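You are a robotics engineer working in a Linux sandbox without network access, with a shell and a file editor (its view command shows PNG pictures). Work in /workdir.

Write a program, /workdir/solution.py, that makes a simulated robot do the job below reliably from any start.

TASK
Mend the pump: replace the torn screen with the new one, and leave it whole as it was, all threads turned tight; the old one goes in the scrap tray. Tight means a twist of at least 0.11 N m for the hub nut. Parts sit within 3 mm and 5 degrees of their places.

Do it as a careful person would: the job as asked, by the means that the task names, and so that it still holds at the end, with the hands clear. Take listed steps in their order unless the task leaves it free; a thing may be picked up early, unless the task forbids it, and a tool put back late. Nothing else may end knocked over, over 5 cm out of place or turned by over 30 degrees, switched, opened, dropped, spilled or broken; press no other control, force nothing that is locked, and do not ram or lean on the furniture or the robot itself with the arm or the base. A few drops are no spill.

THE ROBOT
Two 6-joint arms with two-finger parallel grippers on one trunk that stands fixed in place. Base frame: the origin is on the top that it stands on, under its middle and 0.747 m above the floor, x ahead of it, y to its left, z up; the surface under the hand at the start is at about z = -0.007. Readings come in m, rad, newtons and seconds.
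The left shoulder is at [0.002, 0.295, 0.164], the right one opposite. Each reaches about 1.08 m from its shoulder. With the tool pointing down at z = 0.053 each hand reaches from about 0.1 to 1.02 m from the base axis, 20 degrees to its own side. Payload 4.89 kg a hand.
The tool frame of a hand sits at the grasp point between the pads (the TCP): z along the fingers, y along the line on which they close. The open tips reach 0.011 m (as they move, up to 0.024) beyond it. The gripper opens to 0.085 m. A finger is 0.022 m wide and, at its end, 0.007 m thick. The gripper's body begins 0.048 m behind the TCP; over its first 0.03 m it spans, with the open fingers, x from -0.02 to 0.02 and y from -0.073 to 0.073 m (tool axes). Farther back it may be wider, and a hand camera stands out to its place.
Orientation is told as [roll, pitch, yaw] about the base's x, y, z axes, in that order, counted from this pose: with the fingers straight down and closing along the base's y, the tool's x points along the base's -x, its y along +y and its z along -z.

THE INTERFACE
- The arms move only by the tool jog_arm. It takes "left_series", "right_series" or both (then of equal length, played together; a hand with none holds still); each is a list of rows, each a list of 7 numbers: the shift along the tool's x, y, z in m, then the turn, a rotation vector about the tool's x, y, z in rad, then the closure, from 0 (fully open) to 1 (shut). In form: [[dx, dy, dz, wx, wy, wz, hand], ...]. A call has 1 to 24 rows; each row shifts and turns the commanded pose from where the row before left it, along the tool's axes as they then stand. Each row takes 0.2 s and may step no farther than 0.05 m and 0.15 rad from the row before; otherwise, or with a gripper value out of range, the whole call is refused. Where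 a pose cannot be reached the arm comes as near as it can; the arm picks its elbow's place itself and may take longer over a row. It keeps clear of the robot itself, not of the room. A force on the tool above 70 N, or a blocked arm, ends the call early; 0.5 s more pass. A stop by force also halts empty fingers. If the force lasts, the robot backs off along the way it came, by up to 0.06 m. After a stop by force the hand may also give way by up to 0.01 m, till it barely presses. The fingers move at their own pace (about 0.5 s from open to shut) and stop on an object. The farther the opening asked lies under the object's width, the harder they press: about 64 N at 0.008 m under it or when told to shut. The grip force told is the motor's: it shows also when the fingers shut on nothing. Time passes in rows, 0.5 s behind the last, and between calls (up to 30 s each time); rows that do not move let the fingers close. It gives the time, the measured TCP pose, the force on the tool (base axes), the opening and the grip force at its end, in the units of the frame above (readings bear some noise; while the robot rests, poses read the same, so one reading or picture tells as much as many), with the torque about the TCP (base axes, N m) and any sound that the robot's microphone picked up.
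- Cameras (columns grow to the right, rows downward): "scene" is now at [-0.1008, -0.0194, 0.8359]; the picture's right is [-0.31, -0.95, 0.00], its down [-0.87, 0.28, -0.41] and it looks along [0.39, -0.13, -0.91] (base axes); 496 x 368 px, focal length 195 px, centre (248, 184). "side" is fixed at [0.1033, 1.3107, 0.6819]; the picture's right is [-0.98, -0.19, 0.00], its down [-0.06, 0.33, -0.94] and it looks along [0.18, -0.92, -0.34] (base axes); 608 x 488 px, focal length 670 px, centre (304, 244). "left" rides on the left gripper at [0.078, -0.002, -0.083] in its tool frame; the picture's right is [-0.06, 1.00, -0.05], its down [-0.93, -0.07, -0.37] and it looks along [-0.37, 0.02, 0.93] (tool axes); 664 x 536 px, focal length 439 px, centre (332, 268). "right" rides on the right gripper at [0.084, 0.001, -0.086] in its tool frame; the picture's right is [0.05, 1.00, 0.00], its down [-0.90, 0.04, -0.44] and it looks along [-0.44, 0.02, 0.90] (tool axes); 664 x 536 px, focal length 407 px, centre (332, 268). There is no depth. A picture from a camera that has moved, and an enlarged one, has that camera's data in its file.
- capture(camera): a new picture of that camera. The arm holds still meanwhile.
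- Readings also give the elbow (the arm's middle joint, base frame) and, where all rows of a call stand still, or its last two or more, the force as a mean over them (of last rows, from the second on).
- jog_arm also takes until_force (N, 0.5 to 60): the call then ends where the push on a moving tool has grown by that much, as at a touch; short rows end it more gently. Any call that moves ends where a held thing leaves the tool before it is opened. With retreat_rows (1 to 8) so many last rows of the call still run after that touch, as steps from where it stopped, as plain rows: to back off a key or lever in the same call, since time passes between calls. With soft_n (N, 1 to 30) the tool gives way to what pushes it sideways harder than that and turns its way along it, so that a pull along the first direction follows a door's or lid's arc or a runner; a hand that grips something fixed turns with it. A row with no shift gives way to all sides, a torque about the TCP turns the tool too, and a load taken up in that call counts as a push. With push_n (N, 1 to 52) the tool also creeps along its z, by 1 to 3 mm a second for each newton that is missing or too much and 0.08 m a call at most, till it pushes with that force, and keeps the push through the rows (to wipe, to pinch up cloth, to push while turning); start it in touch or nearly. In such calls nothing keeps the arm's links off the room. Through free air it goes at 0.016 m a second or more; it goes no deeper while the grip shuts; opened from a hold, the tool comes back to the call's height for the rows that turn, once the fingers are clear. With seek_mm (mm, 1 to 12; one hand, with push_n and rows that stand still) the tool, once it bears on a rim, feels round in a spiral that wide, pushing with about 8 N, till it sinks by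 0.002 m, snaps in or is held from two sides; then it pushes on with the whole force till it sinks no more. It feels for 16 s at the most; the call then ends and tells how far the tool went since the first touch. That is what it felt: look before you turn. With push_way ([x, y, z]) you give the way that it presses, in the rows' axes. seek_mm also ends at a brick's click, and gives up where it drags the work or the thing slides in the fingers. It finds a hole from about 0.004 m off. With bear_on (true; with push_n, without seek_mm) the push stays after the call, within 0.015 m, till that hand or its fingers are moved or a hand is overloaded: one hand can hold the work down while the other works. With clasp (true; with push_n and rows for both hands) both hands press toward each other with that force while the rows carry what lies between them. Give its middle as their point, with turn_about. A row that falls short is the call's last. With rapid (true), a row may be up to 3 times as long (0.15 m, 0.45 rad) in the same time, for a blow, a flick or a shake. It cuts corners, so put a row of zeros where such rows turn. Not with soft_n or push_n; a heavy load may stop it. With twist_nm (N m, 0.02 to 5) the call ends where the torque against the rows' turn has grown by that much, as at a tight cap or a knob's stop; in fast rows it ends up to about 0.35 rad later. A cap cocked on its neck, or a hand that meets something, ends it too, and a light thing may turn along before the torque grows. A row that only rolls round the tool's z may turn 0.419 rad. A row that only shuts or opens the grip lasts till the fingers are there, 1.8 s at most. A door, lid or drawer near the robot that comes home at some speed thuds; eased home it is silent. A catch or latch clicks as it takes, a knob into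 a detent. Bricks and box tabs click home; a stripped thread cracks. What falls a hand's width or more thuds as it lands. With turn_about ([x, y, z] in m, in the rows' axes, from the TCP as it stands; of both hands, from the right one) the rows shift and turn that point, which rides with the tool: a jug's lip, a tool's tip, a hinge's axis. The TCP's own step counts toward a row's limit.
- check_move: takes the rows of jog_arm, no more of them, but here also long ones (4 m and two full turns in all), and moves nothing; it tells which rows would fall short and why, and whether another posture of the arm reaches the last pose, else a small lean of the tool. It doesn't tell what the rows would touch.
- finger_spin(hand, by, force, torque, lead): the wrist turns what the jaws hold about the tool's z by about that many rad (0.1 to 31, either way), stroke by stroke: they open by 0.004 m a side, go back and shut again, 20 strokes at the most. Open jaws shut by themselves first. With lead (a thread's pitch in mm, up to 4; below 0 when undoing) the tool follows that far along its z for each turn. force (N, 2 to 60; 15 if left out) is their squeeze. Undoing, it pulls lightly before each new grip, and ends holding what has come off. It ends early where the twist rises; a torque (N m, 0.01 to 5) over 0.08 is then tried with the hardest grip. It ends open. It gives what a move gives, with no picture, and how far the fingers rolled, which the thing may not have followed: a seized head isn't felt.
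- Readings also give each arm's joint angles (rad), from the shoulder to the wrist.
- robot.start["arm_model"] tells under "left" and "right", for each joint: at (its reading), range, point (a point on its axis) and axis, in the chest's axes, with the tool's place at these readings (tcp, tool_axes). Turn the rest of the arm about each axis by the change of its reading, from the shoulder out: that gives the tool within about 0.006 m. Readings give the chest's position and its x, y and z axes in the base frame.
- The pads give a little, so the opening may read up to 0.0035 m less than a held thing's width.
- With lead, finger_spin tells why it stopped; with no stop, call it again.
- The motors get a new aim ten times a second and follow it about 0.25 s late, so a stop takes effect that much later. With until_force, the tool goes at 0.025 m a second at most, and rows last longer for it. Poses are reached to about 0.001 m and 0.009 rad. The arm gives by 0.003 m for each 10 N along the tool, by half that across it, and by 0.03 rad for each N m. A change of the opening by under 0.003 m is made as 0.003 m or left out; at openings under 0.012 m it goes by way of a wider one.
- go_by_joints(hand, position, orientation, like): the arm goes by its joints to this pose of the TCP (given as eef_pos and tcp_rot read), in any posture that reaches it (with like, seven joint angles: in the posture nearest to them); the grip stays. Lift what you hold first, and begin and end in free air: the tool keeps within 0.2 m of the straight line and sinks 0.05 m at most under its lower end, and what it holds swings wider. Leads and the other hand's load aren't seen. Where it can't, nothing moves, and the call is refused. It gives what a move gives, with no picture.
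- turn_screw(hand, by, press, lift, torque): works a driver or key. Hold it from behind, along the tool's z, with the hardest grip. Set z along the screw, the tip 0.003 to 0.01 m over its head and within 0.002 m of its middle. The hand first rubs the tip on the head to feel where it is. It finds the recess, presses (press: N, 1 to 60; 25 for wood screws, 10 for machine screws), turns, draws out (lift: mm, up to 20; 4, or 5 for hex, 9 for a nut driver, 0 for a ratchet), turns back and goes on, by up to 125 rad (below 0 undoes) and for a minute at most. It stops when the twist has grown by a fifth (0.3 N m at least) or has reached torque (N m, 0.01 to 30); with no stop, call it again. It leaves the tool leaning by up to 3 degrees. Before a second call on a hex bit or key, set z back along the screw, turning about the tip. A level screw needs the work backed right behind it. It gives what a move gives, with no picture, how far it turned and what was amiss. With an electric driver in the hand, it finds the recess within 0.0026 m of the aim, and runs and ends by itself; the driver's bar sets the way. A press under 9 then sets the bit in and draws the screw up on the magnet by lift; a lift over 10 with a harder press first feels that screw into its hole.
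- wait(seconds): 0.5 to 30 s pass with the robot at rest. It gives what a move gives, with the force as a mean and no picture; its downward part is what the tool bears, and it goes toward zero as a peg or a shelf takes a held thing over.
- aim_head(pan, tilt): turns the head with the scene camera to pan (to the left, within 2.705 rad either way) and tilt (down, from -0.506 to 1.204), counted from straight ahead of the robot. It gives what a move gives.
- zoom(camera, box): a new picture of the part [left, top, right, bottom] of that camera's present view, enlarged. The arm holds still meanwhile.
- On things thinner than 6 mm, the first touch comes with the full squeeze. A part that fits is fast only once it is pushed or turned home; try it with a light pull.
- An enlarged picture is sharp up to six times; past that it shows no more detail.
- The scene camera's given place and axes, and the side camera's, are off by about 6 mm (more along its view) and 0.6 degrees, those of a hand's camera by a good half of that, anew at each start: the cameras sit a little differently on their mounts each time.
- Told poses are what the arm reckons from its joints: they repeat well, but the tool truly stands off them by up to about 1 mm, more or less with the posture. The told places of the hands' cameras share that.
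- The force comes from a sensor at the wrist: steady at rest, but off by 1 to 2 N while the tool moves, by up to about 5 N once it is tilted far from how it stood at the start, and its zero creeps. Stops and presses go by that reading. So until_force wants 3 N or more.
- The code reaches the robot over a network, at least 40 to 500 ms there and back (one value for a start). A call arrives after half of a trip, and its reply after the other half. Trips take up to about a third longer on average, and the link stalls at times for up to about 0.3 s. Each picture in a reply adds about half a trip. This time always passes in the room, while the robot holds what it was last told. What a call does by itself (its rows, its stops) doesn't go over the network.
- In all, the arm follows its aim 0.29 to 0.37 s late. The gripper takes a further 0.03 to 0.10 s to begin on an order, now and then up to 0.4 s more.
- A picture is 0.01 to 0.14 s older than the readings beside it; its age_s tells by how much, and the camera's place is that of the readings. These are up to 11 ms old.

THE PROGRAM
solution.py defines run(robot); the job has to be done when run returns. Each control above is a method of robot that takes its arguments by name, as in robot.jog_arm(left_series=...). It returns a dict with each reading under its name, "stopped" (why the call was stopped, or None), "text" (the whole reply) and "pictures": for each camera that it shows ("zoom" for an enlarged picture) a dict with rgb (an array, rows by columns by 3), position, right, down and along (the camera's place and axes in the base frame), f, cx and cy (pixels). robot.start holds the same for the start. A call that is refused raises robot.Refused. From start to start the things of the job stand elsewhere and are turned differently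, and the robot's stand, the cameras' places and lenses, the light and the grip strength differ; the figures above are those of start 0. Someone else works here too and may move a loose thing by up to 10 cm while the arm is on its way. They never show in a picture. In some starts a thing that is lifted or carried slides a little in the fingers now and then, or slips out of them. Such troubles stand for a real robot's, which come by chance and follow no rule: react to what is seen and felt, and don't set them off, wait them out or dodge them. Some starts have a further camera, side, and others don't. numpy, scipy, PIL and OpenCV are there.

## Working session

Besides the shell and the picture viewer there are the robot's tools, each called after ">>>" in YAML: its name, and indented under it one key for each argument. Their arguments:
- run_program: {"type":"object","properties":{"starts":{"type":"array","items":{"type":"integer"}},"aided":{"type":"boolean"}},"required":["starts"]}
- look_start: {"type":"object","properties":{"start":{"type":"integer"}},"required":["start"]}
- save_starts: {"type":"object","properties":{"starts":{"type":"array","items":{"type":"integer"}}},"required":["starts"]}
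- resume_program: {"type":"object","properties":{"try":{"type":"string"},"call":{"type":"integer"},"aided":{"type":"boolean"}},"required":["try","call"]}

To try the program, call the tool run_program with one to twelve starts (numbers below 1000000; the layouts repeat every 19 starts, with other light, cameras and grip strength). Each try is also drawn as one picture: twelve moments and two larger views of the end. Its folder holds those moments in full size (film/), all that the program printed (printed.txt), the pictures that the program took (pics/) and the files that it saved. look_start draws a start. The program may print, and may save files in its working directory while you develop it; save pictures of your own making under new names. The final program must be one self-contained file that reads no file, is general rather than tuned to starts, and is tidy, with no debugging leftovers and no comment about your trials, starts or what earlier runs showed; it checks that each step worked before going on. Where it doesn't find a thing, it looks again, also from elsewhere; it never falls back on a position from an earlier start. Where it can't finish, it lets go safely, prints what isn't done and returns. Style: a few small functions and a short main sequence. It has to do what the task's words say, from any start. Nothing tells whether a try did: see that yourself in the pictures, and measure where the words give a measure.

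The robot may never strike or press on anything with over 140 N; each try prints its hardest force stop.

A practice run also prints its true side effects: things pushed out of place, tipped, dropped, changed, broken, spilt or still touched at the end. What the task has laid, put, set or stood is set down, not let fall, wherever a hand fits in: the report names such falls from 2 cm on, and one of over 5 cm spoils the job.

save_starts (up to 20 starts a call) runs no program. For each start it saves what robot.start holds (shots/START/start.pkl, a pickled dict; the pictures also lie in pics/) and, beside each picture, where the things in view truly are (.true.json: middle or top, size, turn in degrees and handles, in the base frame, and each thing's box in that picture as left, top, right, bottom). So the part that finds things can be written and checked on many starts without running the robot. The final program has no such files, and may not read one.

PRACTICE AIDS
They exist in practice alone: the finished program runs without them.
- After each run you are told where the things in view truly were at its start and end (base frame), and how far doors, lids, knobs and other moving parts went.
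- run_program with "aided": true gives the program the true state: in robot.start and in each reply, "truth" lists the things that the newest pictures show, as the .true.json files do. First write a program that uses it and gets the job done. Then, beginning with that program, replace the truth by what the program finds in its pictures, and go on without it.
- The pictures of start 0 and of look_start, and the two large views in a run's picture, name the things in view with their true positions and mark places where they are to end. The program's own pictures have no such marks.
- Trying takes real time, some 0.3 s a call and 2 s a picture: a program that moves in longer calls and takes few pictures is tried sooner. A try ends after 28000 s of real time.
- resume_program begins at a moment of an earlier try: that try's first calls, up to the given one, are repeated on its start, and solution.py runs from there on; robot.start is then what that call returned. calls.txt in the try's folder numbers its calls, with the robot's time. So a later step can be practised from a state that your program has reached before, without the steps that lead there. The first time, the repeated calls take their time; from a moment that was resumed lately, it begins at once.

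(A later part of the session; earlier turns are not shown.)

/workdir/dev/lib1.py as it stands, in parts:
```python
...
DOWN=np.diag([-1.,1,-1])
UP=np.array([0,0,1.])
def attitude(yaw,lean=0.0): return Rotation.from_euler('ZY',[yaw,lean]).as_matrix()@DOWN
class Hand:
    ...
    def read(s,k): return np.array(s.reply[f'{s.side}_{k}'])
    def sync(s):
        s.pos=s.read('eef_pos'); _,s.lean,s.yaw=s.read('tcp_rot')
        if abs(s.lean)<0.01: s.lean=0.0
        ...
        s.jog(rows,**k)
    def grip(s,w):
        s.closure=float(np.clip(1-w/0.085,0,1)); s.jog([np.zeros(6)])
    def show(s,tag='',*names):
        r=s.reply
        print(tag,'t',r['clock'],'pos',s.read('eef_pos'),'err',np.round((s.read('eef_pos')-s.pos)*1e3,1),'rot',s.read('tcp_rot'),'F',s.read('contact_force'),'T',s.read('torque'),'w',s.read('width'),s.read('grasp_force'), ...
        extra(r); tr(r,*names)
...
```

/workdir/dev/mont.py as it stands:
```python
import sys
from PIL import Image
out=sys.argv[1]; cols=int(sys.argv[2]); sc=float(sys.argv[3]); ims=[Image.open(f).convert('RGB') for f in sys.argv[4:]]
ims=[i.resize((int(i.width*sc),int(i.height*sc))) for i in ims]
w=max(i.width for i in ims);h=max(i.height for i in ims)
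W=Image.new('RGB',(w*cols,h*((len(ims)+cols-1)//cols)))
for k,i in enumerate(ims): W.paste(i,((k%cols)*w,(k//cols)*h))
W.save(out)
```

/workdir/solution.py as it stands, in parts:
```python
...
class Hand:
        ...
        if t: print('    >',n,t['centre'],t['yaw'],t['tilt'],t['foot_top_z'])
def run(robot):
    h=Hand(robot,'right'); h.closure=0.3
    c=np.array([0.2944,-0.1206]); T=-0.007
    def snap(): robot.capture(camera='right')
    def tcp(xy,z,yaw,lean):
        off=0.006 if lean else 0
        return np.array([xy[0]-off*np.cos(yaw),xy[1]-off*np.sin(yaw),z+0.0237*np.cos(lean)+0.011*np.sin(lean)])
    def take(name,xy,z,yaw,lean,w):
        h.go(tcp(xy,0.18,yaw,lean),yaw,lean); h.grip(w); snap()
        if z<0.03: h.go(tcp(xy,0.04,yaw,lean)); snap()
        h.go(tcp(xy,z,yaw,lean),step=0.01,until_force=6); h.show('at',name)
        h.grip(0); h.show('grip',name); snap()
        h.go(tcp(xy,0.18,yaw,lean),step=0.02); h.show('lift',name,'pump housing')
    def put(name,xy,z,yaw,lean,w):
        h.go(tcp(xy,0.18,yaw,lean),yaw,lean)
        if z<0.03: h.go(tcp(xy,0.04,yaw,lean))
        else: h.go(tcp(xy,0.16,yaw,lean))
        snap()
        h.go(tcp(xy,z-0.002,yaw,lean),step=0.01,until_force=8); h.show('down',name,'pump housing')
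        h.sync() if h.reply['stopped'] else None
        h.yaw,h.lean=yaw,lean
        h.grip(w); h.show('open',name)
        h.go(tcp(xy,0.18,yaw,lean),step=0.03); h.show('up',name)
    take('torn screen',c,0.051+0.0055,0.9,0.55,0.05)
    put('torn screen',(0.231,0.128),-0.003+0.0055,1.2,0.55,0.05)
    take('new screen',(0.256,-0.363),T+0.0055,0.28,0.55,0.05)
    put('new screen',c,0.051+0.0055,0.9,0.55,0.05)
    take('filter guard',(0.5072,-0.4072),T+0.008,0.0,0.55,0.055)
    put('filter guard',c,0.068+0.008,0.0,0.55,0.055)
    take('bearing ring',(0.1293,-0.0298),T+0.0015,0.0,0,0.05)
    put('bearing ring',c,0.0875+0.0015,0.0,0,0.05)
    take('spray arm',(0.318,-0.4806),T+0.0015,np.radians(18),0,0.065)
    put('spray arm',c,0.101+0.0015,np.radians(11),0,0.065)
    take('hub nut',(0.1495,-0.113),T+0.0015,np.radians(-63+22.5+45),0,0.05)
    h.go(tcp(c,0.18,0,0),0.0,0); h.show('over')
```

```bash
cd /workdir; d=$(ls -d runs/* | tail -1); echo $d; cat $d/printed.txt | tr -s ' ' | sed 's/rot \[[^]]*\]//' | cut -c1-170| head -64; tail -1 $d/calls.txt; python3 dev/mont.py m.png 5 0.6 $(ls $d/pics/*.png | grep -v /000_ | tail -23 | head -15)
```

```text
runs/009_start0
at t 210.4 pos [ 0.2912 -0.1246 0.0815] err [ 0.5 0.7 -1. ]  F [ 1.2 -0.6 0. ] T [ 0.06 0.11 -0.04] w 0.0504 0.0 
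 > torn screen [0.295, -0.12, 0.06] -168.0 0 [0.051, 0.068]
grip t 212.2 pos [ 0.2881 -0.1291 0.0841] err [-2.6 -3.8 1.6]  F [ -9.9 -15.9 15.7] T [-0.19 0.27 0.12] w 0.0244 61.8 
 > torn screen [0.295, -0.12, 0.06] -169.0 0 [0.051, 0.068]
lift t 213.6 pos [ 0.2912 -0.1251 0.1162] err [ 0.5 0.2 -89.8]  F [-4.1 -6.1 34.2] T [ 0.27 -0.04 -0.15] w 0.0123 63.9 stopped in row 3 (right hand): the held thing left 
 > torn screen [0.297, -0.118, 0.06] -141.0 0 [0.051, 0.068]
 > pump housing [0.297, -0.119, 0.07] -168.0 0 [-0.007, 0.147]
down t 218.2 pos [0.2297 0.1196 0.0799] err [ 0.9 -2.8 53.4]  F [ 0.8 -1. 1.5] T [ 0.1 0. -0.01] w 0.0 51.0 stopped in row 2 (right hand): the force on the tool changed b
 | stops so far: 1, the hardest at 98 N
 > torn screen [0.215, 0.054, 0.06] -165.0 0 [0.051, 0.068]
 > pump housing [0.215, 0.053, 0.07] 167.0 0 [-0.007, 0.147]
open t 219.5 pos [0.2293 0.1194 0.0805] err [-0.4 -0.2 0.6]  F [ 0.5 -2.2 3.8] T [0.09 0.06 0.04] w 0.0504 0.0 
 | stops so far: 1, the hardest at 98 N
 > torn screen [0.215, 0.056, 0.06] -166.0 0 [0.051, 0.068]
up t 221.2 pos [0.2286 0.1237 0.2055] err [-0.2 1.3 -0.5]  F [ 0.6 -0.6 -0.5] T [ 0.04 0.05 -0.03] w 0.0501 0.2 
 | stops so far: 1, the hardest at 98 N
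 > torn screen [0.215, 0.056, 0.06] -166.0 0 [0.051, 0.068]
at t 229.3 pos [ 0.2489 -0.3668 0.0322] err [-1.3 -2.1 7.7]  F [1.4 0.5 0.5] T [-0.08 0.13 0.04] w 0.0501 0.0 
 | stops so far: 1, the hardest at 98 N
 > new screen [0.256, -0.363, 0.001] 129.0 0 [-0.007, 0.01]
grip t 230.9 pos [ 0.2487 -0.3664 0.0321] err [-1.5 -1.7 7.6]  F [0.9 0.2 0.6] T [-0.03 0.05 0.02] w 0.0 47.4 
 | stops so far: 1, the hardest at 98 N
 > new screen [0.27, -0.362, 0.001] 130.0 0 [-0.007, 0.01]
lift t 233.8 pos [ 0.2491 -0.363 0.2137] err [-1.1 1.7 7.7]  F [ 1.3 -0.2 0.2] T [ 0.02 0.13 -0.03] w 0.0 47.7 
 | stops so far: 1, the hardest at 98 N
 > new screen [0.27, -0.362, 0.001] 130.0 0 [-0.007, 0.01]
 > pump housing [0.215, 0.055, 0.07] 168.0 0 [-0.007, 0.147]
down t 241.8 pos [ 0.2894 -0.1256 0.0837] err [-1.3 -0.3 3.2]  F [ 0.8 -0.3 0.4] T [ 0.06 0.05 -0.02] w 0.0 47.8 
 | stops so far: 1, the hardest at 98 N
 > new screen [0.27, -0.362, 0.001] 130.0 0 [-0.007, 0.01]
 > pump housing [0.215, 0.055, 0.07] 168.0 0 [-0.007, 0.147]
open t 243.1 pos [ 0.2894 -0.1256 0.0837] err [-1.3 -0.3 3.2]  F [ 0.9 -0.3 0.5] T [ 0.06 0.05 -0.02] w 0.0501 0.1 
 | stops so far: 1, the hardest at 98 N
 > new screen [0.27, -0.362, 0.001] 130.0 0 [-0.007, 0.01]
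up t 244.8 pos [ 0.2895 -0.1243 0.2092] err [-1.2 1. 3.2]  F [0.6 0.2 0.1] T [-0.02 0.02 0.01] w 0.0501 0.1 
 | stops so far: 1, the hardest at 98 N
 > new screen [0.27, -0.362, 0.001] 130.0 0 [-0.007, 0.01]
at t 252.6 pos [ 0.4989 -0.4091 0.035 ] err [-2.3 -1.9 8. ]  F [ 1.6 -0.4 0. ] T [0.03 0.19 0. ] w 0.0549 0.0 
 | stops so far: 1, the hardest at 98 N
 > filter guard [0.507, -0.407, 0.002] -168.0 0 [-0.007, 0.012]
grip t 253.9 pos [ 0.4986 -0.4099 0.0353] err [-2.6 -2.7 8.3]  F [1.6 0.2 0. ] T [-0.03 0.2 0.03] w 0.0 46.9 
 | stops so far: 1, the hardest at 98 N
 > filter guard [0.515, -0.407, 0.002] -168.0 0 [-0.007, 0.012]
lift t 256.6 pos [ 0.4992 -0.4067 0.2145] err [-2. 0.5 8.5]  F [1.4 0.3 0.1] T [-0.05 0.16 0.03] w 0.0 47.4 
 | stops so far: 1, the hardest at 98 N
 > filter guard [0.515, -0.407, 0.002] -168.0 0 [-0.007, 0.012]
 > pump housing [0.215, 0.055, 0.07] 168.0 0 [-0.007, 0.147]
down t 264.2 pos [ 0.2873 -0.1213 0.1039] err [-1.1 -0.7 3.9]  F [ 1.5 -0.5 0.6] T [ 0.05 0.14 -0.02] w 0.0 48.0 
 | stops so far: 1, the hardest at 98 N
 > filter guard [0.515, -0.407, 0.002] -168.0 0 [-0.007, 0.012]
 > pump housing [0.215, 0.055, 0.07] 168.0 0 [-0.007, 0.147]
open t 265.6 pos [ 0.2874 -0.1213 0.1039] err [-1. -0.7 3.9]  F [ 1.4 -0.5 0.6] T [ 0.05 0.12 -0.02] w 0.0552 0.0 
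 | stops so far: 1, the hardest at 98 N
 > filter guard [0.515, -0.407, 0.002] -168.0 0 [-0.007, 0.012]
up t 267.1 pos [ 0.2872 -0.1191 0.21 ] err [-1.2 1.5 4. ]  F [ 1.8 0.2 -0.5] T [-0.04 0.26 0.02] w 0.0552 0.0 
 | stops so far: 1, the hardest at 98 N
 > filter guard [0.515, -0.407, 0.002] -168.0 0 [-0.007, 0.012]
at t 274.4 pos [ 0.1281 -0.0309 0.0227] err [-1.2 -1.1 4.5]  F [-0.7 -1. 1.5] T [ 0.07 -0.07 0.01] w 0.0501 0.1 stopped in row 5 (right hand): the force on the tool chang
 | stops so far: 1, the hardest at 98 N
 > bearing ring [0.13, -0.03, -0.001] -168.0 0 [-0.007, 0.006]
grip t 275.5 pos [ 0.1289 -0.0306 0.0233] err [-0.4 -0.8 5.1]  F [ 0.1 -0.2 3.4] T [ 0.07 -0.07 0.03] w 0.0283 63.8 
 | stops so far: 1, the hardest at 98 N
 > bearing ring [0.131, -0.031, -0.001] -156.0 0 [-0.007, 0.006]
lift t 278.4 pos [ 0.1288 -0.0286 0.2088] err [-0.5 1.2 5.1]  F [-0.4 0. -1.4] T [ 0. -0.06 -0.01] w 0.028 63.9 
218 321.5 s jog_arm
```

View /workdir/m.png

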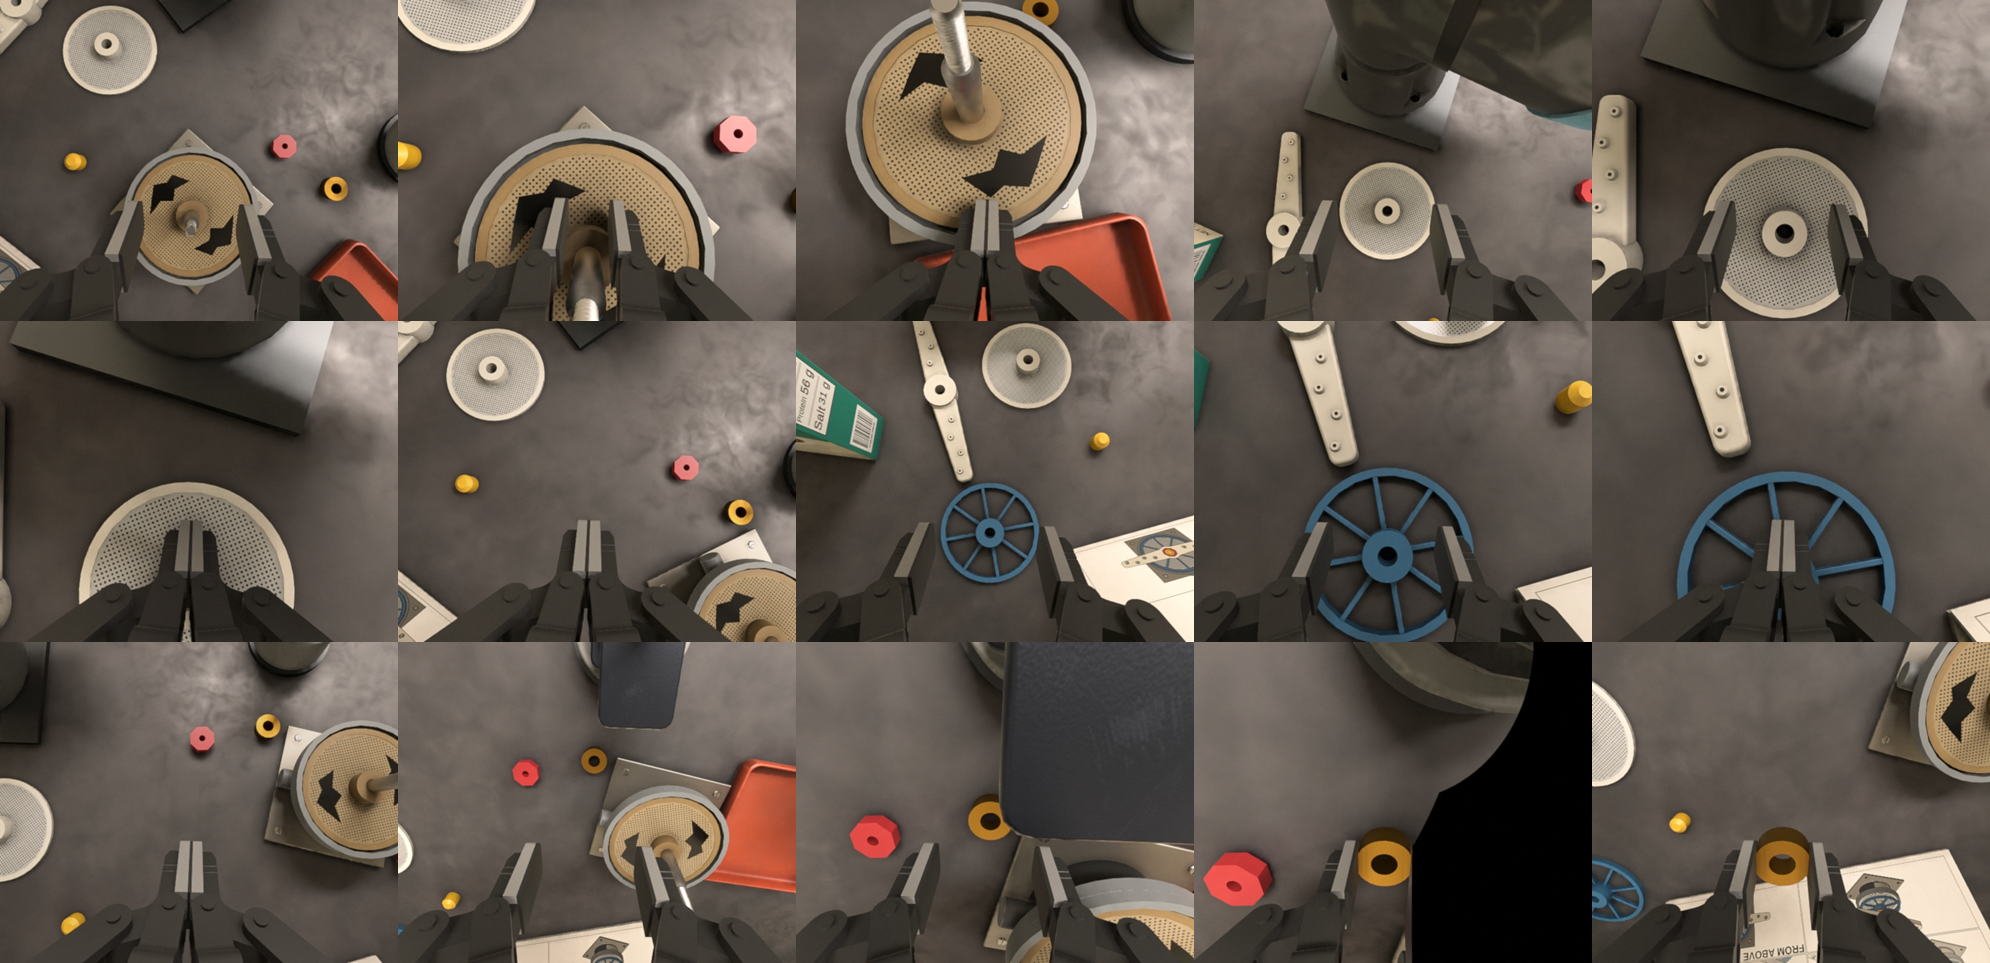

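```bash
cd /workdir; python3 - <<'E'
s=open('dev/lib1.py').read()
a=s.index('    def sync(s):'); b=s.index('    def grip(s,w):')
s=s[:a]+'''    def measured(s):
        pose=np.r_[s.read('eef_pos'),s.read('tcp_rot')]
        head=s.read('joint angles')[0]*(1 if s.side=='right' else -1)
        pose[5]=head+(pose[5]-head+np.pi)%(2*np.pi)-np.pi
        return pose
    def sync(s): s.aim=s.measured()
    pos=property(lambda s:s.aim[:3]); yaw=property(lambda s:s.aim[5]); lean=property(lambda s:s.aim[4])
    def jog(s,rows,**k):
        for i in range(0,len(rows),24):
            s.reply=s.robot.jog_arm(**{s.side+'_series':[[*map(float,r),s.closure] for r in rows[i:i+24]]},**k)
            if s.reply['stopped']: break
    def rows(s,a,b,step=0.048,turn=0.41):
        d=b-a
        roll=not d[:5].any() and not a[3:5].any()
        n=int(max(np.linalg.norm(d[:3])/step,np.linalg.norm(d[3:])/(turn if roll else min(turn,0.143))))+1
        rows=[]
        for i in range(n):
            A,B=attitude((a+d*i/n)[3:]),attitude((a+d*(i+1)/n)[3:])
            rows.append(np.round(np.r_[A.T@d[:3]/n,Rotation.from_matrix(A.T@B).as_rotvec()],9))
        return rows
    def go(s,pos=None,yaw=None,lean=None,step=0.048,turn=0.41,**k):
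        b=np.r_[s.pos if pos is None else pos,0,(s.lean if abs(s.lean)>0.02 else 0) if lean is None else lean,s.yaw if yaw is None else yaw]
        moved=b!=s.aim
        s.jog(s.rows(s.aim,b,step,turn),**k); s.aim=b
        if s.reply['stopped']:
            if 'as was asked' in s.reply['stopped']: s.aim=np.where(moved,s.measured(),b)
            else: s.show('BAD'); raise SystemError(s.reply['stopped'])
        if 'out of reach' in s.reply['text']: s.show('BAD'); raise SystemError('reach')
'''+s[b:]
s=s.replace("def attitude(yaw,lean=0.0): return Rotation.from_euler('ZY',[yaw,lean]).as_matrix()@DOWN","def attitude(rpy): return Rotation.from_euler('xyz',rpy).as_matrix()@DOWN")
open('dev/lib1.py','w').write(s)
t=open('solution.py').read(); t=t[t.index('def run(robot)'):]
t=t.replace('xy[0]-off','xy[0]+off').replace('xy[1]-off','xy[1]+off').replace("        h.sync() if h.reply['stopped'] else None\n        h.yaw,h.lean=yaw,lean\n","")
open('solution.py','w').write(s+t)
E
```

```text
(no output)
```

>>> resume_program:
  try: "008_start0"
  call: 135
  aided: true

```text
start 0: the program crashed; ended at 215 s after 7 calls; force stops 0; side effects: wash screen torn was dropped, not set down; picture: runs/010_start0/film.png
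truly, at the start (base frame, m): pump housing middle [0.295, -0.122, 0.07], turned -169.0 degrees; new screen middle [0.256, -0.363, 0.001], turned 129.0 degrees; filter guard middle [0.295, -0.121, 0.078], turned -169.0 degrees; bearing ring middle [0.295, -0.121, 0.094], turned -169.0 degrees; spray arm middle [0.295, -0.121, 0.11], turned -169.0 degrees; hub nut middle [0.295, -0.121, 0.128], turned -169.0 degrees; spindle cap middle [0.295, -0.121, 0.148], turned -169.0 degrees; torn screen middle [0.295, -0.121, 0.06], turned -169.0 degrees; scrap tray top [0.231, 0.128, -0.003], turned -84.0 degrees; leaflet middle [0.563, -0.075, 0.128], turned -73.0 degrees; cereal box middle [0.381, -0.657, 0.133], turned -99.0 degrees
truly, at the end (base frame, m): pump housing middle [0.295, -0.122, 0.07], turned -169.0 degrees; new screen middle [0.256, -0.363, 0.001], turned 129.0 degrees; filter guard middle [0.507, -0.407, 0.002], turned -168.0 degrees; bearing ring middle [0.13, -0.03, -0.001], turned -168.0 degrees; spray arm middle [0.318, -0.481, 0.002], turned -162.0 degrees; hub nut middle [0.149, -0.113, 0.0], turned -63.0 degrees; spindle cap middle [0.38, -0.26, 0.003], turned -168.0 degrees; torn screen middle [0.295, -0.12, 0.06], turned -164.0 degrees; scrap tray top [0.231, 0.128, -0.003], turned -84.0 degrees; leaflet middle [0.563, -0.075, 0.128], turned -73.0 degrees; scrap tray middle [0.231, 0.128, 0.005], turned -84.0 degrees
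at t 210.3 pos [ 0.2985 -0.1155  0.0818] err [ 0.4  0.4 -0.7] rot [0.004 0.548 0.899] F [ 1.  -0.4  0. ] T [ 0.04  0.1  -0.03] w 0.0504 0.0 
    > torn screen [0.295, -0.12, 0.06] -168.0 0 [0.051, 0.068]
grip t 212.1 pos [ 0.2986 -0.1154  0.082 ] err [ 0.5  0.5 -0.5] rot [0.004 0.548 0.899] F [1.1 0.1 0.7] T [ 0.04  0.1  -0.01] w 0.0319 63.8 
    > torn screen [0.295, -0.121, 0.06] -168.0 0 [0.051, 0.068]
BAD t 214.7 pos [ 0.2986 -0.1155  0.205 ] err [ 0.5  0.4 -1. ] rot [0.005 0.55  0.9  ] F [ 0.7 -0.3 -0.3] T [ 0.02  0.07 -0.03] w 0.0 51.3 stopped in row 7 (right hand): the held thing left the tool; the commanded pose is now the measured one
Traceback (most recent call last):
  File "solution.py", line 79, in run
    take('torn screen',c,0.051+0.0055,0.9,0.55,0.05)
    ~~~~^^^^^^^^^^^^^^^^^^^^^^^^^^^^^^^^^^^^^^^^^^^^
  File "solution.py", line 70, in take
    h.go(tcp(xy,0.18,yaw,lean),step=0.02); h.show('lift',name,'pump housing')
    ~~~~^^^^^^^^^^^^^^^^^^^^^^^^^^^^^^^^^
  File "solution.py", line 39, in go
    else: s.show('BAD'); raise SystemError(s.reply['stopped'])
                         ^^^^^^^^^^^^^^^^^^^^^^^^^^^^^^^^^^^^^
SystemError: stopped in row 7 (right hand): the held thing left the tool; the commanded pose is now the measured one
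```

```bash
cd /workdir; d=$(ls -d runs/* | tail -1); echo $d; cat $d/printed.txt | tr -s ' ' | sed 's/rot \[[^]]*\]//' | cut -c1-170| head -44; tail -1 $d/calls.txt; python3 dev/mont.py m.png 5 0.6 $(ls $d/pics/*.png | grep -v /000_ | tail -23 | head -15)
```

```text
runs/010_start0
at t 210.3 pos [ 0.2985 -0.1155 0.0818] err [ 0.4 0.4 -0.7]  F [ 1. -0.4 0. ] T [ 0.04 0.1 -0.03] w 0.0504 0.0 
 > torn screen [0.295, -0.12, 0.06] -168.0 0 [0.051, 0.068]
grip t 212.1 pos [ 0.2986 -0.1154 0.082 ] err [ 0.5 0.5 -0.5]  F [1.1 0.1 0.7] T [ 0.04 0.1 -0.01] w 0.0319 63.8 
 > torn screen [0.295, -0.121, 0.06] -168.0 0 [0.051, 0.068]
BAD t 214.7 pos [ 0.2986 -0.1155 0.205 ] err [ 0.5 0.4 -1. ]  F [ 0.7 -0.3 -0.3] T [ 0.02 0.07 -0.03] w 0.0 51.3 stopped in row 7 (right hand): the held thing left the to
Traceback (most recent call last):
 File "solution.py", line 79, in run
 take('torn screen',c,0.051+0.0055,0.9,0.55,0.05)
 ~~~~^^^^^^^^^^^^^^^^^^^^^^^^^^^^^^^^^^^^^^^^^^^^
 File "solution.py", line 70, in take
 h.go(tcp(xy,0.18,yaw,lean),step=0.02); h.show('lift',name,'pump housing')
 ~~~~^^^^^^^^^^^^^^^^^^^^^^^^^^^^^^^^^
 File "solution.py", line 39, in go
 else: s.show('BAD'); raise SystemError(s.reply['stopped'])
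 ^^^^^^^^^^^^^^^^^^^^^^^^^^^^^^^^^^^^^
SystemError: stopped in row 7 (right hand): the held thing left the tool; the commanded pose is now the measured one
142 214.7 s jog_arm
```

View /workdir/m.png

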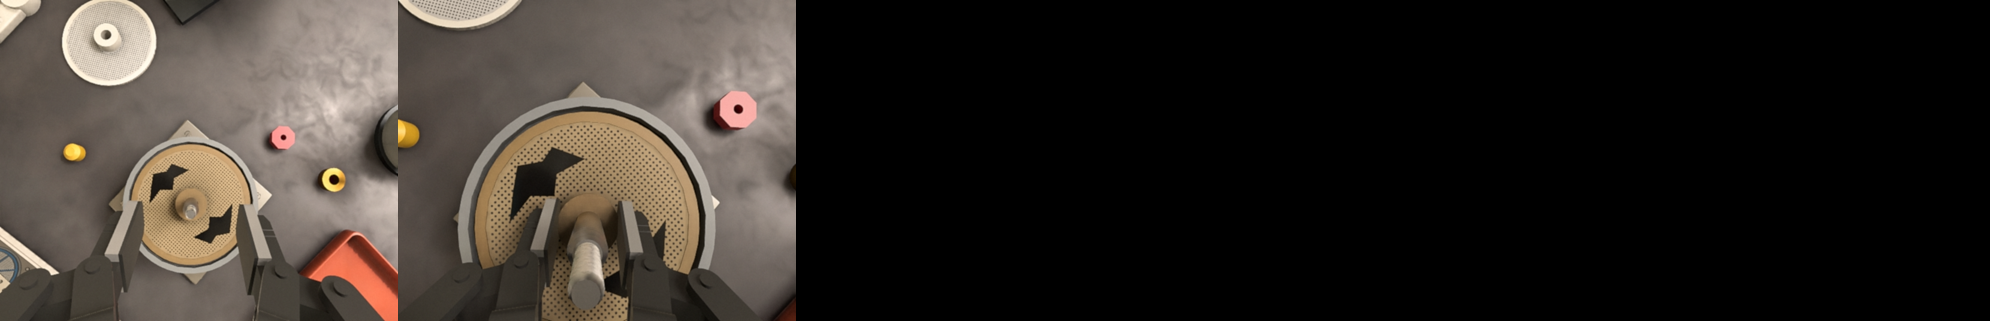

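```bash
cd /workdir; cp solution.py dev/exp_reasm.py; cat dev/lib1.py > solution.py; cat >> solution.py <<'E'
def run(robot):
    h=Hand(robot,'right'); h.aim=np.array([0.2981,-0.1159,0.0825,0,0.55,0.9])
    for i in range(14):
        h.go(h.pos+UP*0.009); h.show('up','torn screen')
    robot.capture(camera='right')
    for i in range(3):
        h.reply=robot.wait(seconds=2); h.show('wait','torn screen')
E
```

```text
(no output)
```

>>> resume_program:
  try: "010_start0"
  call: 140
  aided: true

```text
start 0: the program ran to its end; ended at 233 s after 18 calls; force stops 0; side effects: wash screen torn is still touched; picture: runs/011_start0/film.png
truly, at the start (base frame, m): pump housing middle [0.295, -0.122, 0.07], turned -169.0 degrees; new screen middle [0.256, -0.363, 0.001], turned 129.0 degrees; filter guard middle [0.295, -0.121, 0.078], turned -169.0 degrees; bearing ring middle [0.295, -0.121, 0.094], turned -169.0 degrees; spray arm middle [0.295, -0.121, 0.11], turned -169.0 degrees; hub nut middle [0.295, -0.121, 0.128], turned -169.0 degrees; spindle cap middle [0.295, -0.121, 0.148], turned -169.0 degrees; torn screen middle [0.295, -0.121, 0.06], turned -169.0 degrees; scrap tray top [0.231, 0.128, -0.003], turned -84.0 degrees; leaflet middle [0.563, -0.075, 0.128], turned -73.0 degrees; cereal box middle [0.381, -0.657, 0.133], turned -99.0 degrees
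truly, at the end (base frame, m): pump housing middle [0.295, -0.122, 0.07], turned -169.0 degrees; new screen middle [0.256, -0.363, 0.001], turned 129.0 degrees; filter guard middle [0.507, -0.407, 0.002], turned -168.0 degrees; bearing ring middle [0.13, -0.03, -0.001], turned -168.0 degrees; spray arm middle [0.318, -0.481, 0.002], turned -162.0 degrees; hub nut middle [0.149, -0.113, 0.0], turned -63.0 degrees; spindle cap middle [0.38, -0.26, 0.003], turned -168.0 degrees; torn screen middle [0.295, -0.12, 0.186], turned -168.0 degrees; scrap tray top [0.231, 0.128, -0.003], turned -84.0 degrees; leaflet middle [0.563, -0.075, 0.128], turned -73.0 degrees; scrap tray middle [0.231, 0.128, 0.005], turned -84.0 degrees
.0 0 [0.096, 0.114]
up t 217.8 pos [ 0.2984 -0.1152  0.1363] err [ 0.3  0.7 -0.2] rot [0.003 0.548 0.899] F [ 0.6 -0.5 -0.5] T [ 0.05  0.05 -0.04] w 0.0319 63.7 
    > torn screen [0.294, -0.12, 0.114] -168.0 0 [0.106, 0.123]
up t 218.7 pos [ 0.2983 -0.1152  0.1446] err [ 0.2  0.7 -0.9] rot [0.003 0.548 0.899] F [ 0.7  0.2 -0.5] T [-0.03  0.05  0.  ] w 0.0319 63.7 
    > torn screen [0.294, -0.121, 0.122] -168.0 0 [0.114, 0.131]
up t 219.7 pos [ 0.2983 -0.1152  0.1539] err [ 0.2  0.7 -0.6] rot [0.003 0.548 0.899] F [ 0.7 -0.5  0.1] T [ 0.09  0.02 -0.04] w 0.0319 63.2 
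    > torn screen [0.294, -0.121, 0.132] -168.0 0 [0.123, 0.14]
up t 220.6 pos [ 0.2983 -0.1153  0.1624] err [ 0.2  0.6 -1.1] rot [0.003 0.548 0.899] F [ 1.  -0.8 -0.5] T [ 0.09  0.1  -0.07] w 0.0319 63.0 
    > torn screen [0.294, -0.121, 0.141] -168.0 0 [0.132, 0.149]
up t 221.6 pos [ 0.2982 -0.1155  0.172 ] err [ 0.1  0.4 -0.5] rot [0.003 0.548 0.899] F [ 0.7 -0.5 -0.3] T [ 0.07  0.05 -0.05] w 0.0319 63.3 
    > torn screen [0.294, -0.121, 0.15] -168.0 0 [0.141, 0.158]
up t 222.5 pos [ 0.2987 -0.1157  0.181 ] err [ 0.6  0.2 -0.5] rot [0.003 0.548 0.899] F [ 0.8 -0.2 -0.4] T [ 0.02  0.06 -0.03] w 0.0319 64.0 
    > torn screen [0.295, -0.121, 0.159] -168.0 0 [0.15, 0.168]
up t 223.4 pos [ 0.2992 -0.115   0.1901] err [ 1.1  0.9 -0.4] rot [0.003 0.548 0.899] F [ 0.8 -0.5 -0.6] T [ 0.05  0.07 -0.04] w 0.0319 63.9 
    > torn screen [0.295, -0.12, 0.168] -168.0 0 [0.159, 0.176]
up t 224.4 pos [ 0.2989 -0.115   0.1991] err [ 0.8  0.9 -0.4] rot [0.003 0.548 0.899] F [ 0.6 -0.5 -0.1] T [ 0.08  0.03 -0.02] w 0.0319 63.6 
    > torn screen [0.295, -0.12, 0.177] -168.0 0 [0.168, 0.185]
up t 225.3 pos [ 0.299  -0.1149  0.2082] err [ 0.9  1.  -0.3] rot [0.003 0.548 0.899] F [ 0.6 -0.1 -0.3] T [ 0.02  0.03 -0.01] w 0.0319 63.5 
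    > torn screen [0.295, -0.12, 0.186] -168.0 0 [0.178, 0.195]
wait t 228.1 pos [ 0.299  -0.1149  0.2081] err [ 0.9  1.  -0.4] rot [0.003 0.548 0.899] F [ 0.7 -0.2 -0.4] T [ 0.02  0.05 -0.02] w 0.0319 63.5 
    > torn screen [0.295, -0.12, 0.186] -168.0 0 [0.178, 0.195]
wait t 230.7 pos [ 0.299  -0.1149  0.2081] err [ 0.9  1.  -0.4] rot [0.003 0.548 0.899] F [ 0.6 -0.2 -0.6] T [ 0.01  0.05 -0.01] w 0.0319 63.9 
    > torn screen [0.295, -0.12, 0.186] -168.0 0 [0.178, 0.195]
wait t 233.3 pos [ 0.299  -0.1149  0.2081] err [ 0.9  1.  -0.4] rot [0.003 0.548 0.899] F [ 0.9  0.  -0.5] T [-0.01  0.08 -0.02] w 0.0319 63.6 
    > torn screen [0.295, -0.12, 0.186] -168.0 0 [0.178, 0.195]
```

```bash
cd /workdir; d=$(ls -d runs/* | tail -1); echo $d; cat $d/printed.txt | tr -s ' ' | sed 's/rot \[[^]]*\]//' | cut -c1-170| head -14; tail -8 runs/010*/calls.txt
```

```text
runs/011_start0
up t 213.1 pos [ 0.2987 -0.1152 0.0905] err [ 0.6 0.7 -1. ]  F [ 1.4 -0.9 -0.4] T [ 0.1 0.13 -0.09] w 0.0319 63.8 
 > torn screen [0.295, -0.121, 0.068] -168.0 0 [0.06, 0.077]
up t 214.0 pos [ 0.2983 -0.1156 0.0995] err [ 0.2 0.3 -1. ]  F [ 0.8 -0.1 -0.7] T [ 0. 0.08 -0.04] w 0.0319 64.0 
 > torn screen [0.294, -0.121, 0.077] -168.0 0 [0.069, 0.086]
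up t 214.9 pos [ 0.2985 -0.1156 0.1086] err [ 0.4 0.3 -0.9]  F [ 1. -0.4 -0.8] T [ 0.04 0.1 -0.05] w 0.0319 63.8 
 > torn screen [0.294, -0.121, 0.087] -168.0 0 [0.078, 0.095]
up t 215.9 pos [ 0.2982 -0.1157 0.118 ] err [ 0.1 0.2 -0.5]  F [ 1.1 -1. -0.4] T [ 0.11 0.1 -0.08] w 0.0319 63.9 
 > torn screen [0.294, -0.121, 0.096] -168.0 0 [0.087, 0.104]
up t 216.8 pos [ 0.2983 -0.1156 0.1271] err [ 0.2 0.3 -0.4]  F [ 1.5 -0.3 -0.4] T [ 0.03 0.14 -0.08] w 0.0319 63.7 
 > torn screen [0.294, -0.121, 0.105] -168.0 0 [0.096, 0.114]
up t 217.8 pos [ 0.2984 -0.1152 0.1363] err [ 0.3 0.7 -0.2]  F [ 0.6 -0.5 -0.5] T [ 0.05 0.05 -0.04] w 0.0319 63.7 
 > torn screen [0.294, -0.12, 0.114] -168.0 0 [0.106, 0.123]
up t 218.7 pos [ 0.2983 -0.1152 0.1446] err [ 0.2 0.7 -0.9]  F [ 0.7 0.2 -0.5] T [-0.03 0.05 0. ] w 0.0319 63.7 
 > torn screen [0.294, -0.121, 0.122] -168.0 0 [0.114, 0.131]
135 201.2 s jog_arm
136 203.4 s jog_arm
137 204.5 s jog_arm
138 204.6 s capture
139 210.3 s jog_arm
140 212.1 s jog_arm
141 212.2 s capture
142 214.7 s jog_arm
```

```bash
cd /workdir; ls runs/010_start0/film; python3 - <<'E'
t=open('dev/exp_reasm.py').read()
t=t.replace("h.go(tcp(xy,0.18,yaw,lean),step=0.02); h.show('lift'","h.go(tcp(xy,0.18,yaw,lean),step=0.008 if z>0.03 else 0.03); h.show('lift'")
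t=t.replace("take('bearing ring',(0.1293,-0.0298),T+0.0015,0.0,0,0.05)","take('bearing ring',(0.1293,-0.0298),T+0.0015,1.5,0,0.05)")
open('solution.py','w').write(t)
E
python3 dev/mont.py m.png 4 1 $(ls runs/010_start0/film/* | tail -4)
```

```text
00_199s.png
01_199s.png
02_199s.png
03_210s.png
04_210s.png
05_210s.png
06_210s.png
07_210s.png
08_210s.png
09_215s.png
10_215s.png
11_215s.png
```

View /workdir/m.png

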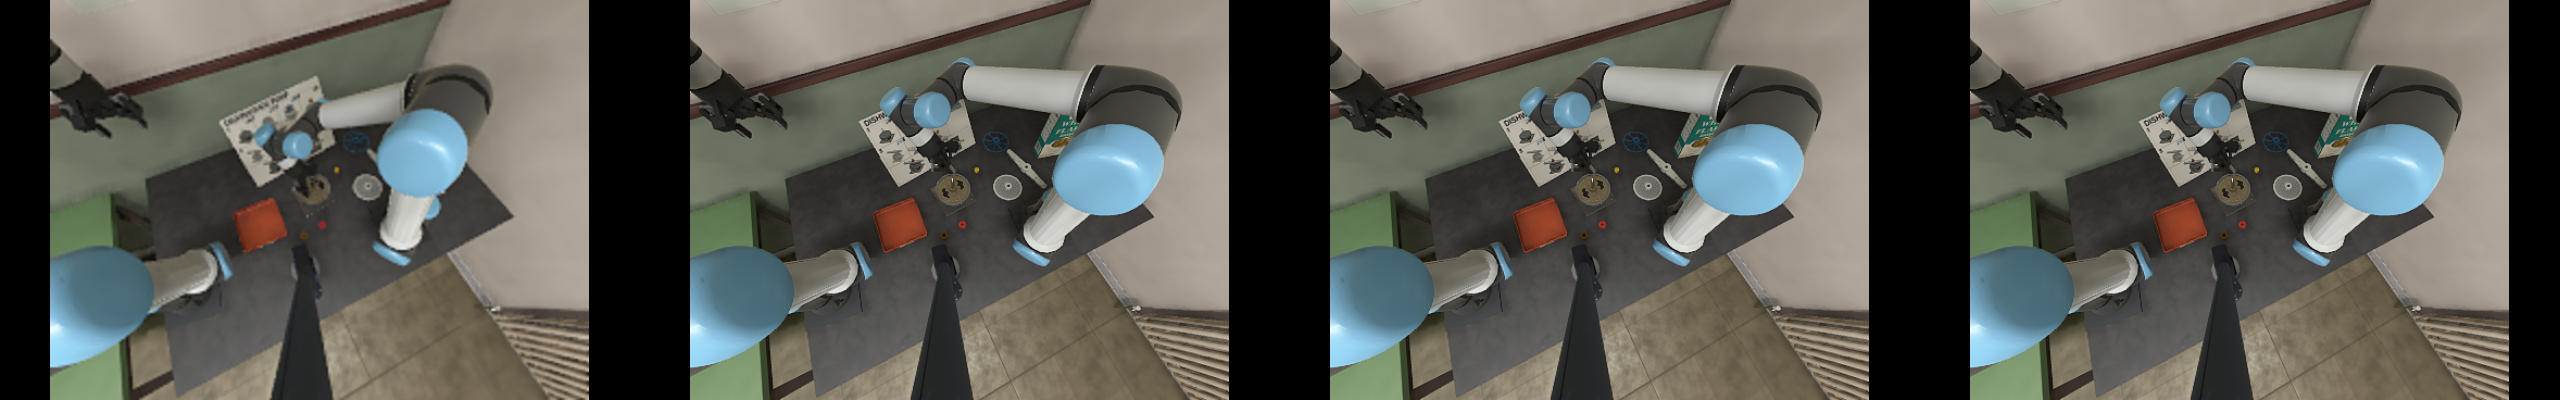

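>>> resume_program:
  try: "008_start0"
  call: 135
  aided: true

```text
start 0: the program ran to its end; ended at 327 s after 83 calls; force stops 0; side effects: wash nut is still touched; picture: runs/012_start0/film.png
truly, at the start (base frame, m): pump housing middle [0.295, -0.122, 0.07], turned -169.0 degrees; new screen middle [0.256, -0.363, 0.001], turned 129.0 degrees; filter guard middle [0.295, -0.121, 0.078], turned -169.0 degrees; bearing ring middle [0.295, -0.121, 0.094], turned -169.0 degrees; spray arm middle [0.295, -0.121, 0.11], turned -169.0 degrees; hub nut middle [0.295, -0.121, 0.128], turned -169.0 degrees; spindle cap middle [0.295, -0.121, 0.148], turned -169.0 degrees; torn screen middle [0.295, -0.121, 0.06], turned -169.0 degrees; scrap tray top [0.231, 0.128, -0.003], turned -84.0 degrees; leaflet middle [0.563, -0.075, 0.128], turned -73.0 degrees; cereal box middle [0.381, -0.657, 0.133], turned -99.0 degrees
truly, at the end (base frame, m): pump housing middle [0.295, -0.122, 0.07], turned -169.0 degrees; new screen middle [0.295, -0.12, 0.06], turned 164.0 degrees; filter guard middle [0.295, -0.12, 0.078], turned -168.0 degrees; spray arm middle [0.295, -0.12, 0.11], turned -169.0 degrees; hub nut middle [0.295, -0.119, 0.185], turned -68.0 degrees; spindle cap middle [0.38, -0.26, 0.003], turned -168.0 degrees; torn screen middle [0.232, 0.129, 0.005], turned -151.0 degrees; scrap tray top [0.231, 0.128, -0.003], turned -84.0 degrees; leaflet middle [0.563, -0.075, 0.128], turned -73.0 degrees; scrap tray middle [0.231, 0.128, 0.005], turned -84.0 degrees
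0.3  1.2  0.4] rot [ 0.002  0.005 -0.002] F [-0.7  0.1 -0.9] T [-0.01 -0.11  0.  ] w 0.0501 0.1 
    > bearing ring [0.294, -0.12, 0.094] 113.0 0 [0.087, 0.101]
at t 300.1 pos [ 0.3171 -0.479   0.0178] err [-0.9  1.6 -0.4] rot [0.002 0.003 0.312] F [ 0.  -0.2  0.5] T [ 0.02 -0.01  0.01] w 0.0652 0.0 
    > spray arm [0.318, -0.481, 0.002] -162.0 0 [-0.007, 0.012]
grip t 301.9 pos [ 0.3171 -0.479   0.0178] err [-0.9  1.6 -0.4] rot [0.002 0.003 0.312] F [ 0.5 -0.4  0.5] T [0.05 0.04 0.01] w 0.0437 63.3 
    > spray arm [0.318, -0.479, 0.002] -162.0 0 [-0.007, 0.012]
lift t 304.1 pos [ 0.3171 -0.4794  0.2038] err [-0.9  1.2  0.1] rot [0.002 0.003 0.312] F [-0.4 -0.1 -1.1] T [ 0.03 -0.07 -0.01] w 0.0437 64.0 
    > spray arm [0.318, -0.479, 0.188] -162.0 0 [0.179, 0.198]
    > pump housing [0.295, -0.122, 0.07] -169.0 0 [-0.007, 0.147]
down t 311.1 pos [ 0.294  -0.12    0.1259] err [-0.4  0.6  0. ] rot [0.002 0.002 0.189] F [-0.6 -0.6  0.9] T [-0.04 -0.03  0.01] w 0.0437 63.7 stopped in row 6 (right hand): the force on the tool changed by as much as was asked; the commanded pose now lies on the row's line, as far along as the tool got
    > spray arm [0.295, -0.12, 0.11] -169.0 0 [0.1, 0.12]
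    > pump housing [0.295, -0.122, 0.07] -169.0 0 [-0.007, 0.147]
open t 312.7 pos [ 0.2942 -0.1193  0.1259] err [-0.2  1.3  0. ] rot [0.002 0.002 0.189] F [-0.5  0.4 -0.1] T [-0.06 -0.09  0.01] w 0.0652 0.1 
    > spray arm [0.295, -0.12, 0.11] -169.0 0 [0.101, 0.12]
up t 314.0 pos [ 0.295  -0.1196  0.204 ] err [0.6 1.  0.3] rot [0.003 0.002 0.189] F [-0.5  0.1 -0.1] T [-0.02 -0.07 -0.02] w 0.0652 0.0 
    > spray arm [0.295, -0.12, 0.11] -169.0 0 [0.101, 0.12]
at t 320.9 pos [ 0.1493 -0.1111  0.0186] err [-0.2  1.9  0.4] rot [ 0.002 -0.001  0.077] F [-0.2 -0.4 -0.1] T [ 0.06 -0.04  0.  ] w 0.0501 0.1 
    > hub nut [0.149, -0.113, 0.0] -63.0 0 [-0.007, 0.007]
grip t 322.9 pos [ 0.1493 -0.111   0.0186] err [-0.2  2.   0.4] rot [ 0.002 -0.001  0.077] F [-0.3 -0.6  0.3] T [ 0.09 -0.05  0.01] w 0.0297 63.3 
    > hub nut [0.149, -0.111, 0.0] -63.0 1 [-0.007, 0.007]
lift t 325.2 pos [ 0.1491 -0.1124  0.2041] err [-0.4  0.6  0.4] rot [0.002 0.001 0.077] F [-0.8  0.1 -0.6] T [-0.02 -0.11 -0.02] w 0.0297 63.5 
    > hub nut [0.149, -0.112, 0.185] -63.0 1 [0.178, 0.193]
    > pump housing [0.295, -0.122, 0.07] -169.0 0 [-0.007, 0.147]
over t 326.8 pos [ 0.2953 -0.1192  0.2032] err [ 0.9  1.4 -0.5] rot [ 0.002  0.004 -0.003] F [-0.9 -0.3  0. ] T [ 0.03 -0.14  0.  ] w 0.0297 62.7
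```

```bash
cd /workdir; d=$(ls -d runs/* | tail -1); echo $d; cat $d/printed.txt | tr -s ' ' | sed 's/rot \[[^]]*\]//' | cut -c1-170| head -52; tail -1 $d/calls.txt
```

```text
runs/012_start0
at t 210.4 pos [ 0.2985 -0.1155 0.082 ] err [ 0.4 0.4 -0.5]  F [ 1.1 -0.3 0. ] T [ 0.03 0.1 -0.02] w 0.0504 0.0 
 > torn screen [0.295, -0.12, 0.06] -168.0 0 [0.051, 0.068]
grip t 212.1 pos [ 0.2986 -0.1154 0.0822] err [ 0.5 0.5 -0.3]  F [ 1. -0.1 0.4] T [-0.01 0.06 -0.01] w 0.0319 63.8 
 > torn screen [0.295, -0.121, 0.06] -168.0 0 [0.051, 0.068]
lift t 216.2 pos [ 0.2993 -0.1152 0.2054] err [ 1.2 0.7 -0.6]  F [ 0.7 -0.3 -1.2] T [ 0. 0.09 -0.03] w 0.0319 63.3 
 > torn screen [0.295, -0.12, 0.183] -168.0 0 [0.174, 0.192]
 > pump housing [0.295, -0.122, 0.07] -169.0 0 [-0.007, 0.147]
down t 222.0 pos [0.2338 0.1348 0.0276] err [0.6 1.2 1.1]  F [ 0.4 -1.3 3.5] T [ 0.03 0. -0.06] w 0.0319 63.6 
 > torn screen [0.232, 0.129, 0.005] -151.0 0 [-0.003, 0.014]
 > pump housing [0.295, -0.122, 0.07] -169.0 0 [-0.007, 0.147]
open t 223.2 pos [0.2337 0.1351 0.0264] err [ 0.5 1.5 -0.1]  F [ 0.1 -0.6 0.5] T [ 0.1 -0.04 0.02] w 0.0507 0.1 
 > torn screen [0.232, 0.129, 0.005] -151.0 0 [-0.003, 0.014]
up t 225.1 pos [0.2346 0.1347 0.2066] err [1.4 1.1 0.6]  F [ 0.4 -0.5 -0.3] T [ 0.04 0.01 -0.02] w 0.0507 0.1 
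 > torn screen [0.232, 0.129, 0.005] -151.0 0 [-0.003, 0.014]
at t 233.1 pos [ 0.2623 -0.3598 0.0234] err [ 0.5 1.5 -1.1]  F [ 1.9 -0.3 0.7] T [ 0.04 0.15 -0.04] w 0.0507 0.0 
 > new screen [0.256, -0.363, 0.001] 129.0 0 [-0.007, 0.01]
grip t 234.8 pos [ 0.2624 -0.3598 0.0234] err [ 0.6 1.5 -1.1]  F [ 1.9 -0.3 0.8] T [ 0.04 0.14 -0.03] w 0.0297 63.3 
 > new screen [0.255, -0.362, 0.001] 129.0 0 [-0.007, 0.01]
lift t 237.2 pos [ 0.2617 -0.3605 0.2051] err [-0.1 0.8 -0.9]  F [ 1.3 0.2 -0.6] T [-0.03 0.16 0. ] w 0.0297 63.2 
 > new screen [0.254, -0.363, 0.183] 129.0 0 [0.175, 0.192]
 > pump housing [0.295, -0.122, 0.07] -169.0 0 [-0.007, 0.147]
down t 245.2 pos [ 0.2987 -0.1148 0.0869] err [0.6 1.1 0. ]  F [0.5 0. 1.2] T [ 0. 0.03 -0.01] w 0.0297 62.5 stopped in row 11 (right hand): the force on the tool changed
 > new screen [0.295, -0.12, 0.06] 164.0 0 [0.051, 0.068]
 > pump housing [0.295, -0.122, 0.07] -169.0 0 [-0.007, 0.147]
open t 246.3 pos [ 0.2987 -0.1148 0.0868] err [ 0.6 1.1 -0.1]  F [ 0.8 -0.5 0.4] T [ 0.08 0.05 -0.04] w 0.0504 0.1 
 > new screen [0.295, -0.12, 0.06] 164.0 0 [0.051, 0.068]
up t 247.8 pos [ 0.2983 -0.1149 0.2067] err [0.2 1. 0.7]  F [ 1. -0.5 0.2] T [ 0.07 0.07 -0.06] w 0.0504 0.0 
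 > new screen [0.295, -0.12, 0.06] 164.0 0 [0.051, 0.068]
at t 255.4 pos [ 0.5124 -0.4067 0.0263] err [-0.8 0.5 -0.7]  F [ 1.7 -0.1 -0.1] T [0. 0.21 0.01] w 0.0557 0.0 
 > filter guard [0.507, -0.407, 0.002] -168.0 0 [-0.007, 0.012]
grip t 257.2 pos [ 0.5123 -0.4067 0.0263] err [-0.9 0.5 -0.7]  F [ 1.4 0.2 -0.1] T [-0.04 0.19 0.02] w 0.0353 63.4 
 > filter guard [0.507, -0.407, 0.002] -168.0 0 [-0.007, 0.012]
lift t 259.3 pos [ 0.5128 -0.4068 0.2055] err [-0.4 0.4 -0.5]  F [ 1.6 0. -0.4] T [-0.02 0.21 0.01] w 0.0353 63.0 
 > filter guard [0.507, -0.407, 0.181] -168.0 0 [0.171, 0.191]
 > pump housing [0.295, -0.122, 0.07] -169.0 0 [-0.007, 0.147]
down t 266.9 pos [ 0.3003 -0.12 0.1018] err [-0.1 0.6 1.8]  F [-0.2 0.4 6.4] T [-0.18 0.18 0.05] w 0.0353 63.5 
 > filter guard [0.295, -0.12, 0.078] -168.0 0 [0.068, 0.087]
 > pump housing [0.295, -0.122, 0.07] -169.0 0 [-0.007, 0.147]
open t 268.5 pos [ 0.3003 -0.1201 0.1018] err [-0.1 0.5 1.8]  F [1.5 0.8 0.4] T [-0.1 0.16 0.08] w 0.0549 0.0 
 > filter guard [0.295, -0.12, 0.078] -168.0 0 [0.068, 0.087]
up t 270.0 pos [ 0.3003 -0.1202 0.2066] err [-0.1 0.4 0.6]  F [1.9 0. 0. ] T [-0.02 0.23 0.01] w 0.0549 0.0 
 > filter guard [0.295, -0.12, 0.078] -168.0 0 [0.068, 0.087]
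at t 278.3 pos [ 0.1286 -0.0285 0.0198] err [-0.7 1.3 1.6]  F [-0.4 -0.3 -0.5] T [ 0.05 -0.06 0. ] w 0.0496 0.0 
 > bearing ring [0.13, -0.03, -0.001] -168.0 0 [-0.007, 0.006]
grip t 279.7 pos [ 0.1288 -0.0285 0.0199] err [-0.5 1.3 1.7]  F [-0.9 -0.1 -0.1] T [-0.03 -0.1 0. ] w 0.028 64.0 
 > bearing ring [0.129, -0.03, -0.001] -161.0 1 [-0.007, 0.006]
lift t 282.0 pos [ 0.1297 -0.0288 0.2053] err [0.4 1. 1.6]  F [-0.5 -0.1 -1.1] T [ 0.02 -0.08 -0.02] w 0.028 64.0 
 > bearing ring [0.13, -0.03, 0.185] -161.0 1 [0.178, 0.192]
 > pump housing [0.295, -0.122, 0.07] -169.0 0 [-0.007, 0.147]
down t 289.9 pos [ 0.2952 -0.1201 0.1143] err [0.8 0.5 0. ]  F [ 2.9 -1.6 0.8] T [ 0.05 -0.02 0.01] w 0.028 64.1 stopped in row 8 (right hand): the force on the tool chan
 > bearing ring [0.294, -0.12, 0.094] 113.0 0 [0.087, 0.101]
 > pump housing [0.295, -0.122, 0.07] -169.0 0 [-0.007, 0.147]
218 326.8 s jog_arm
```

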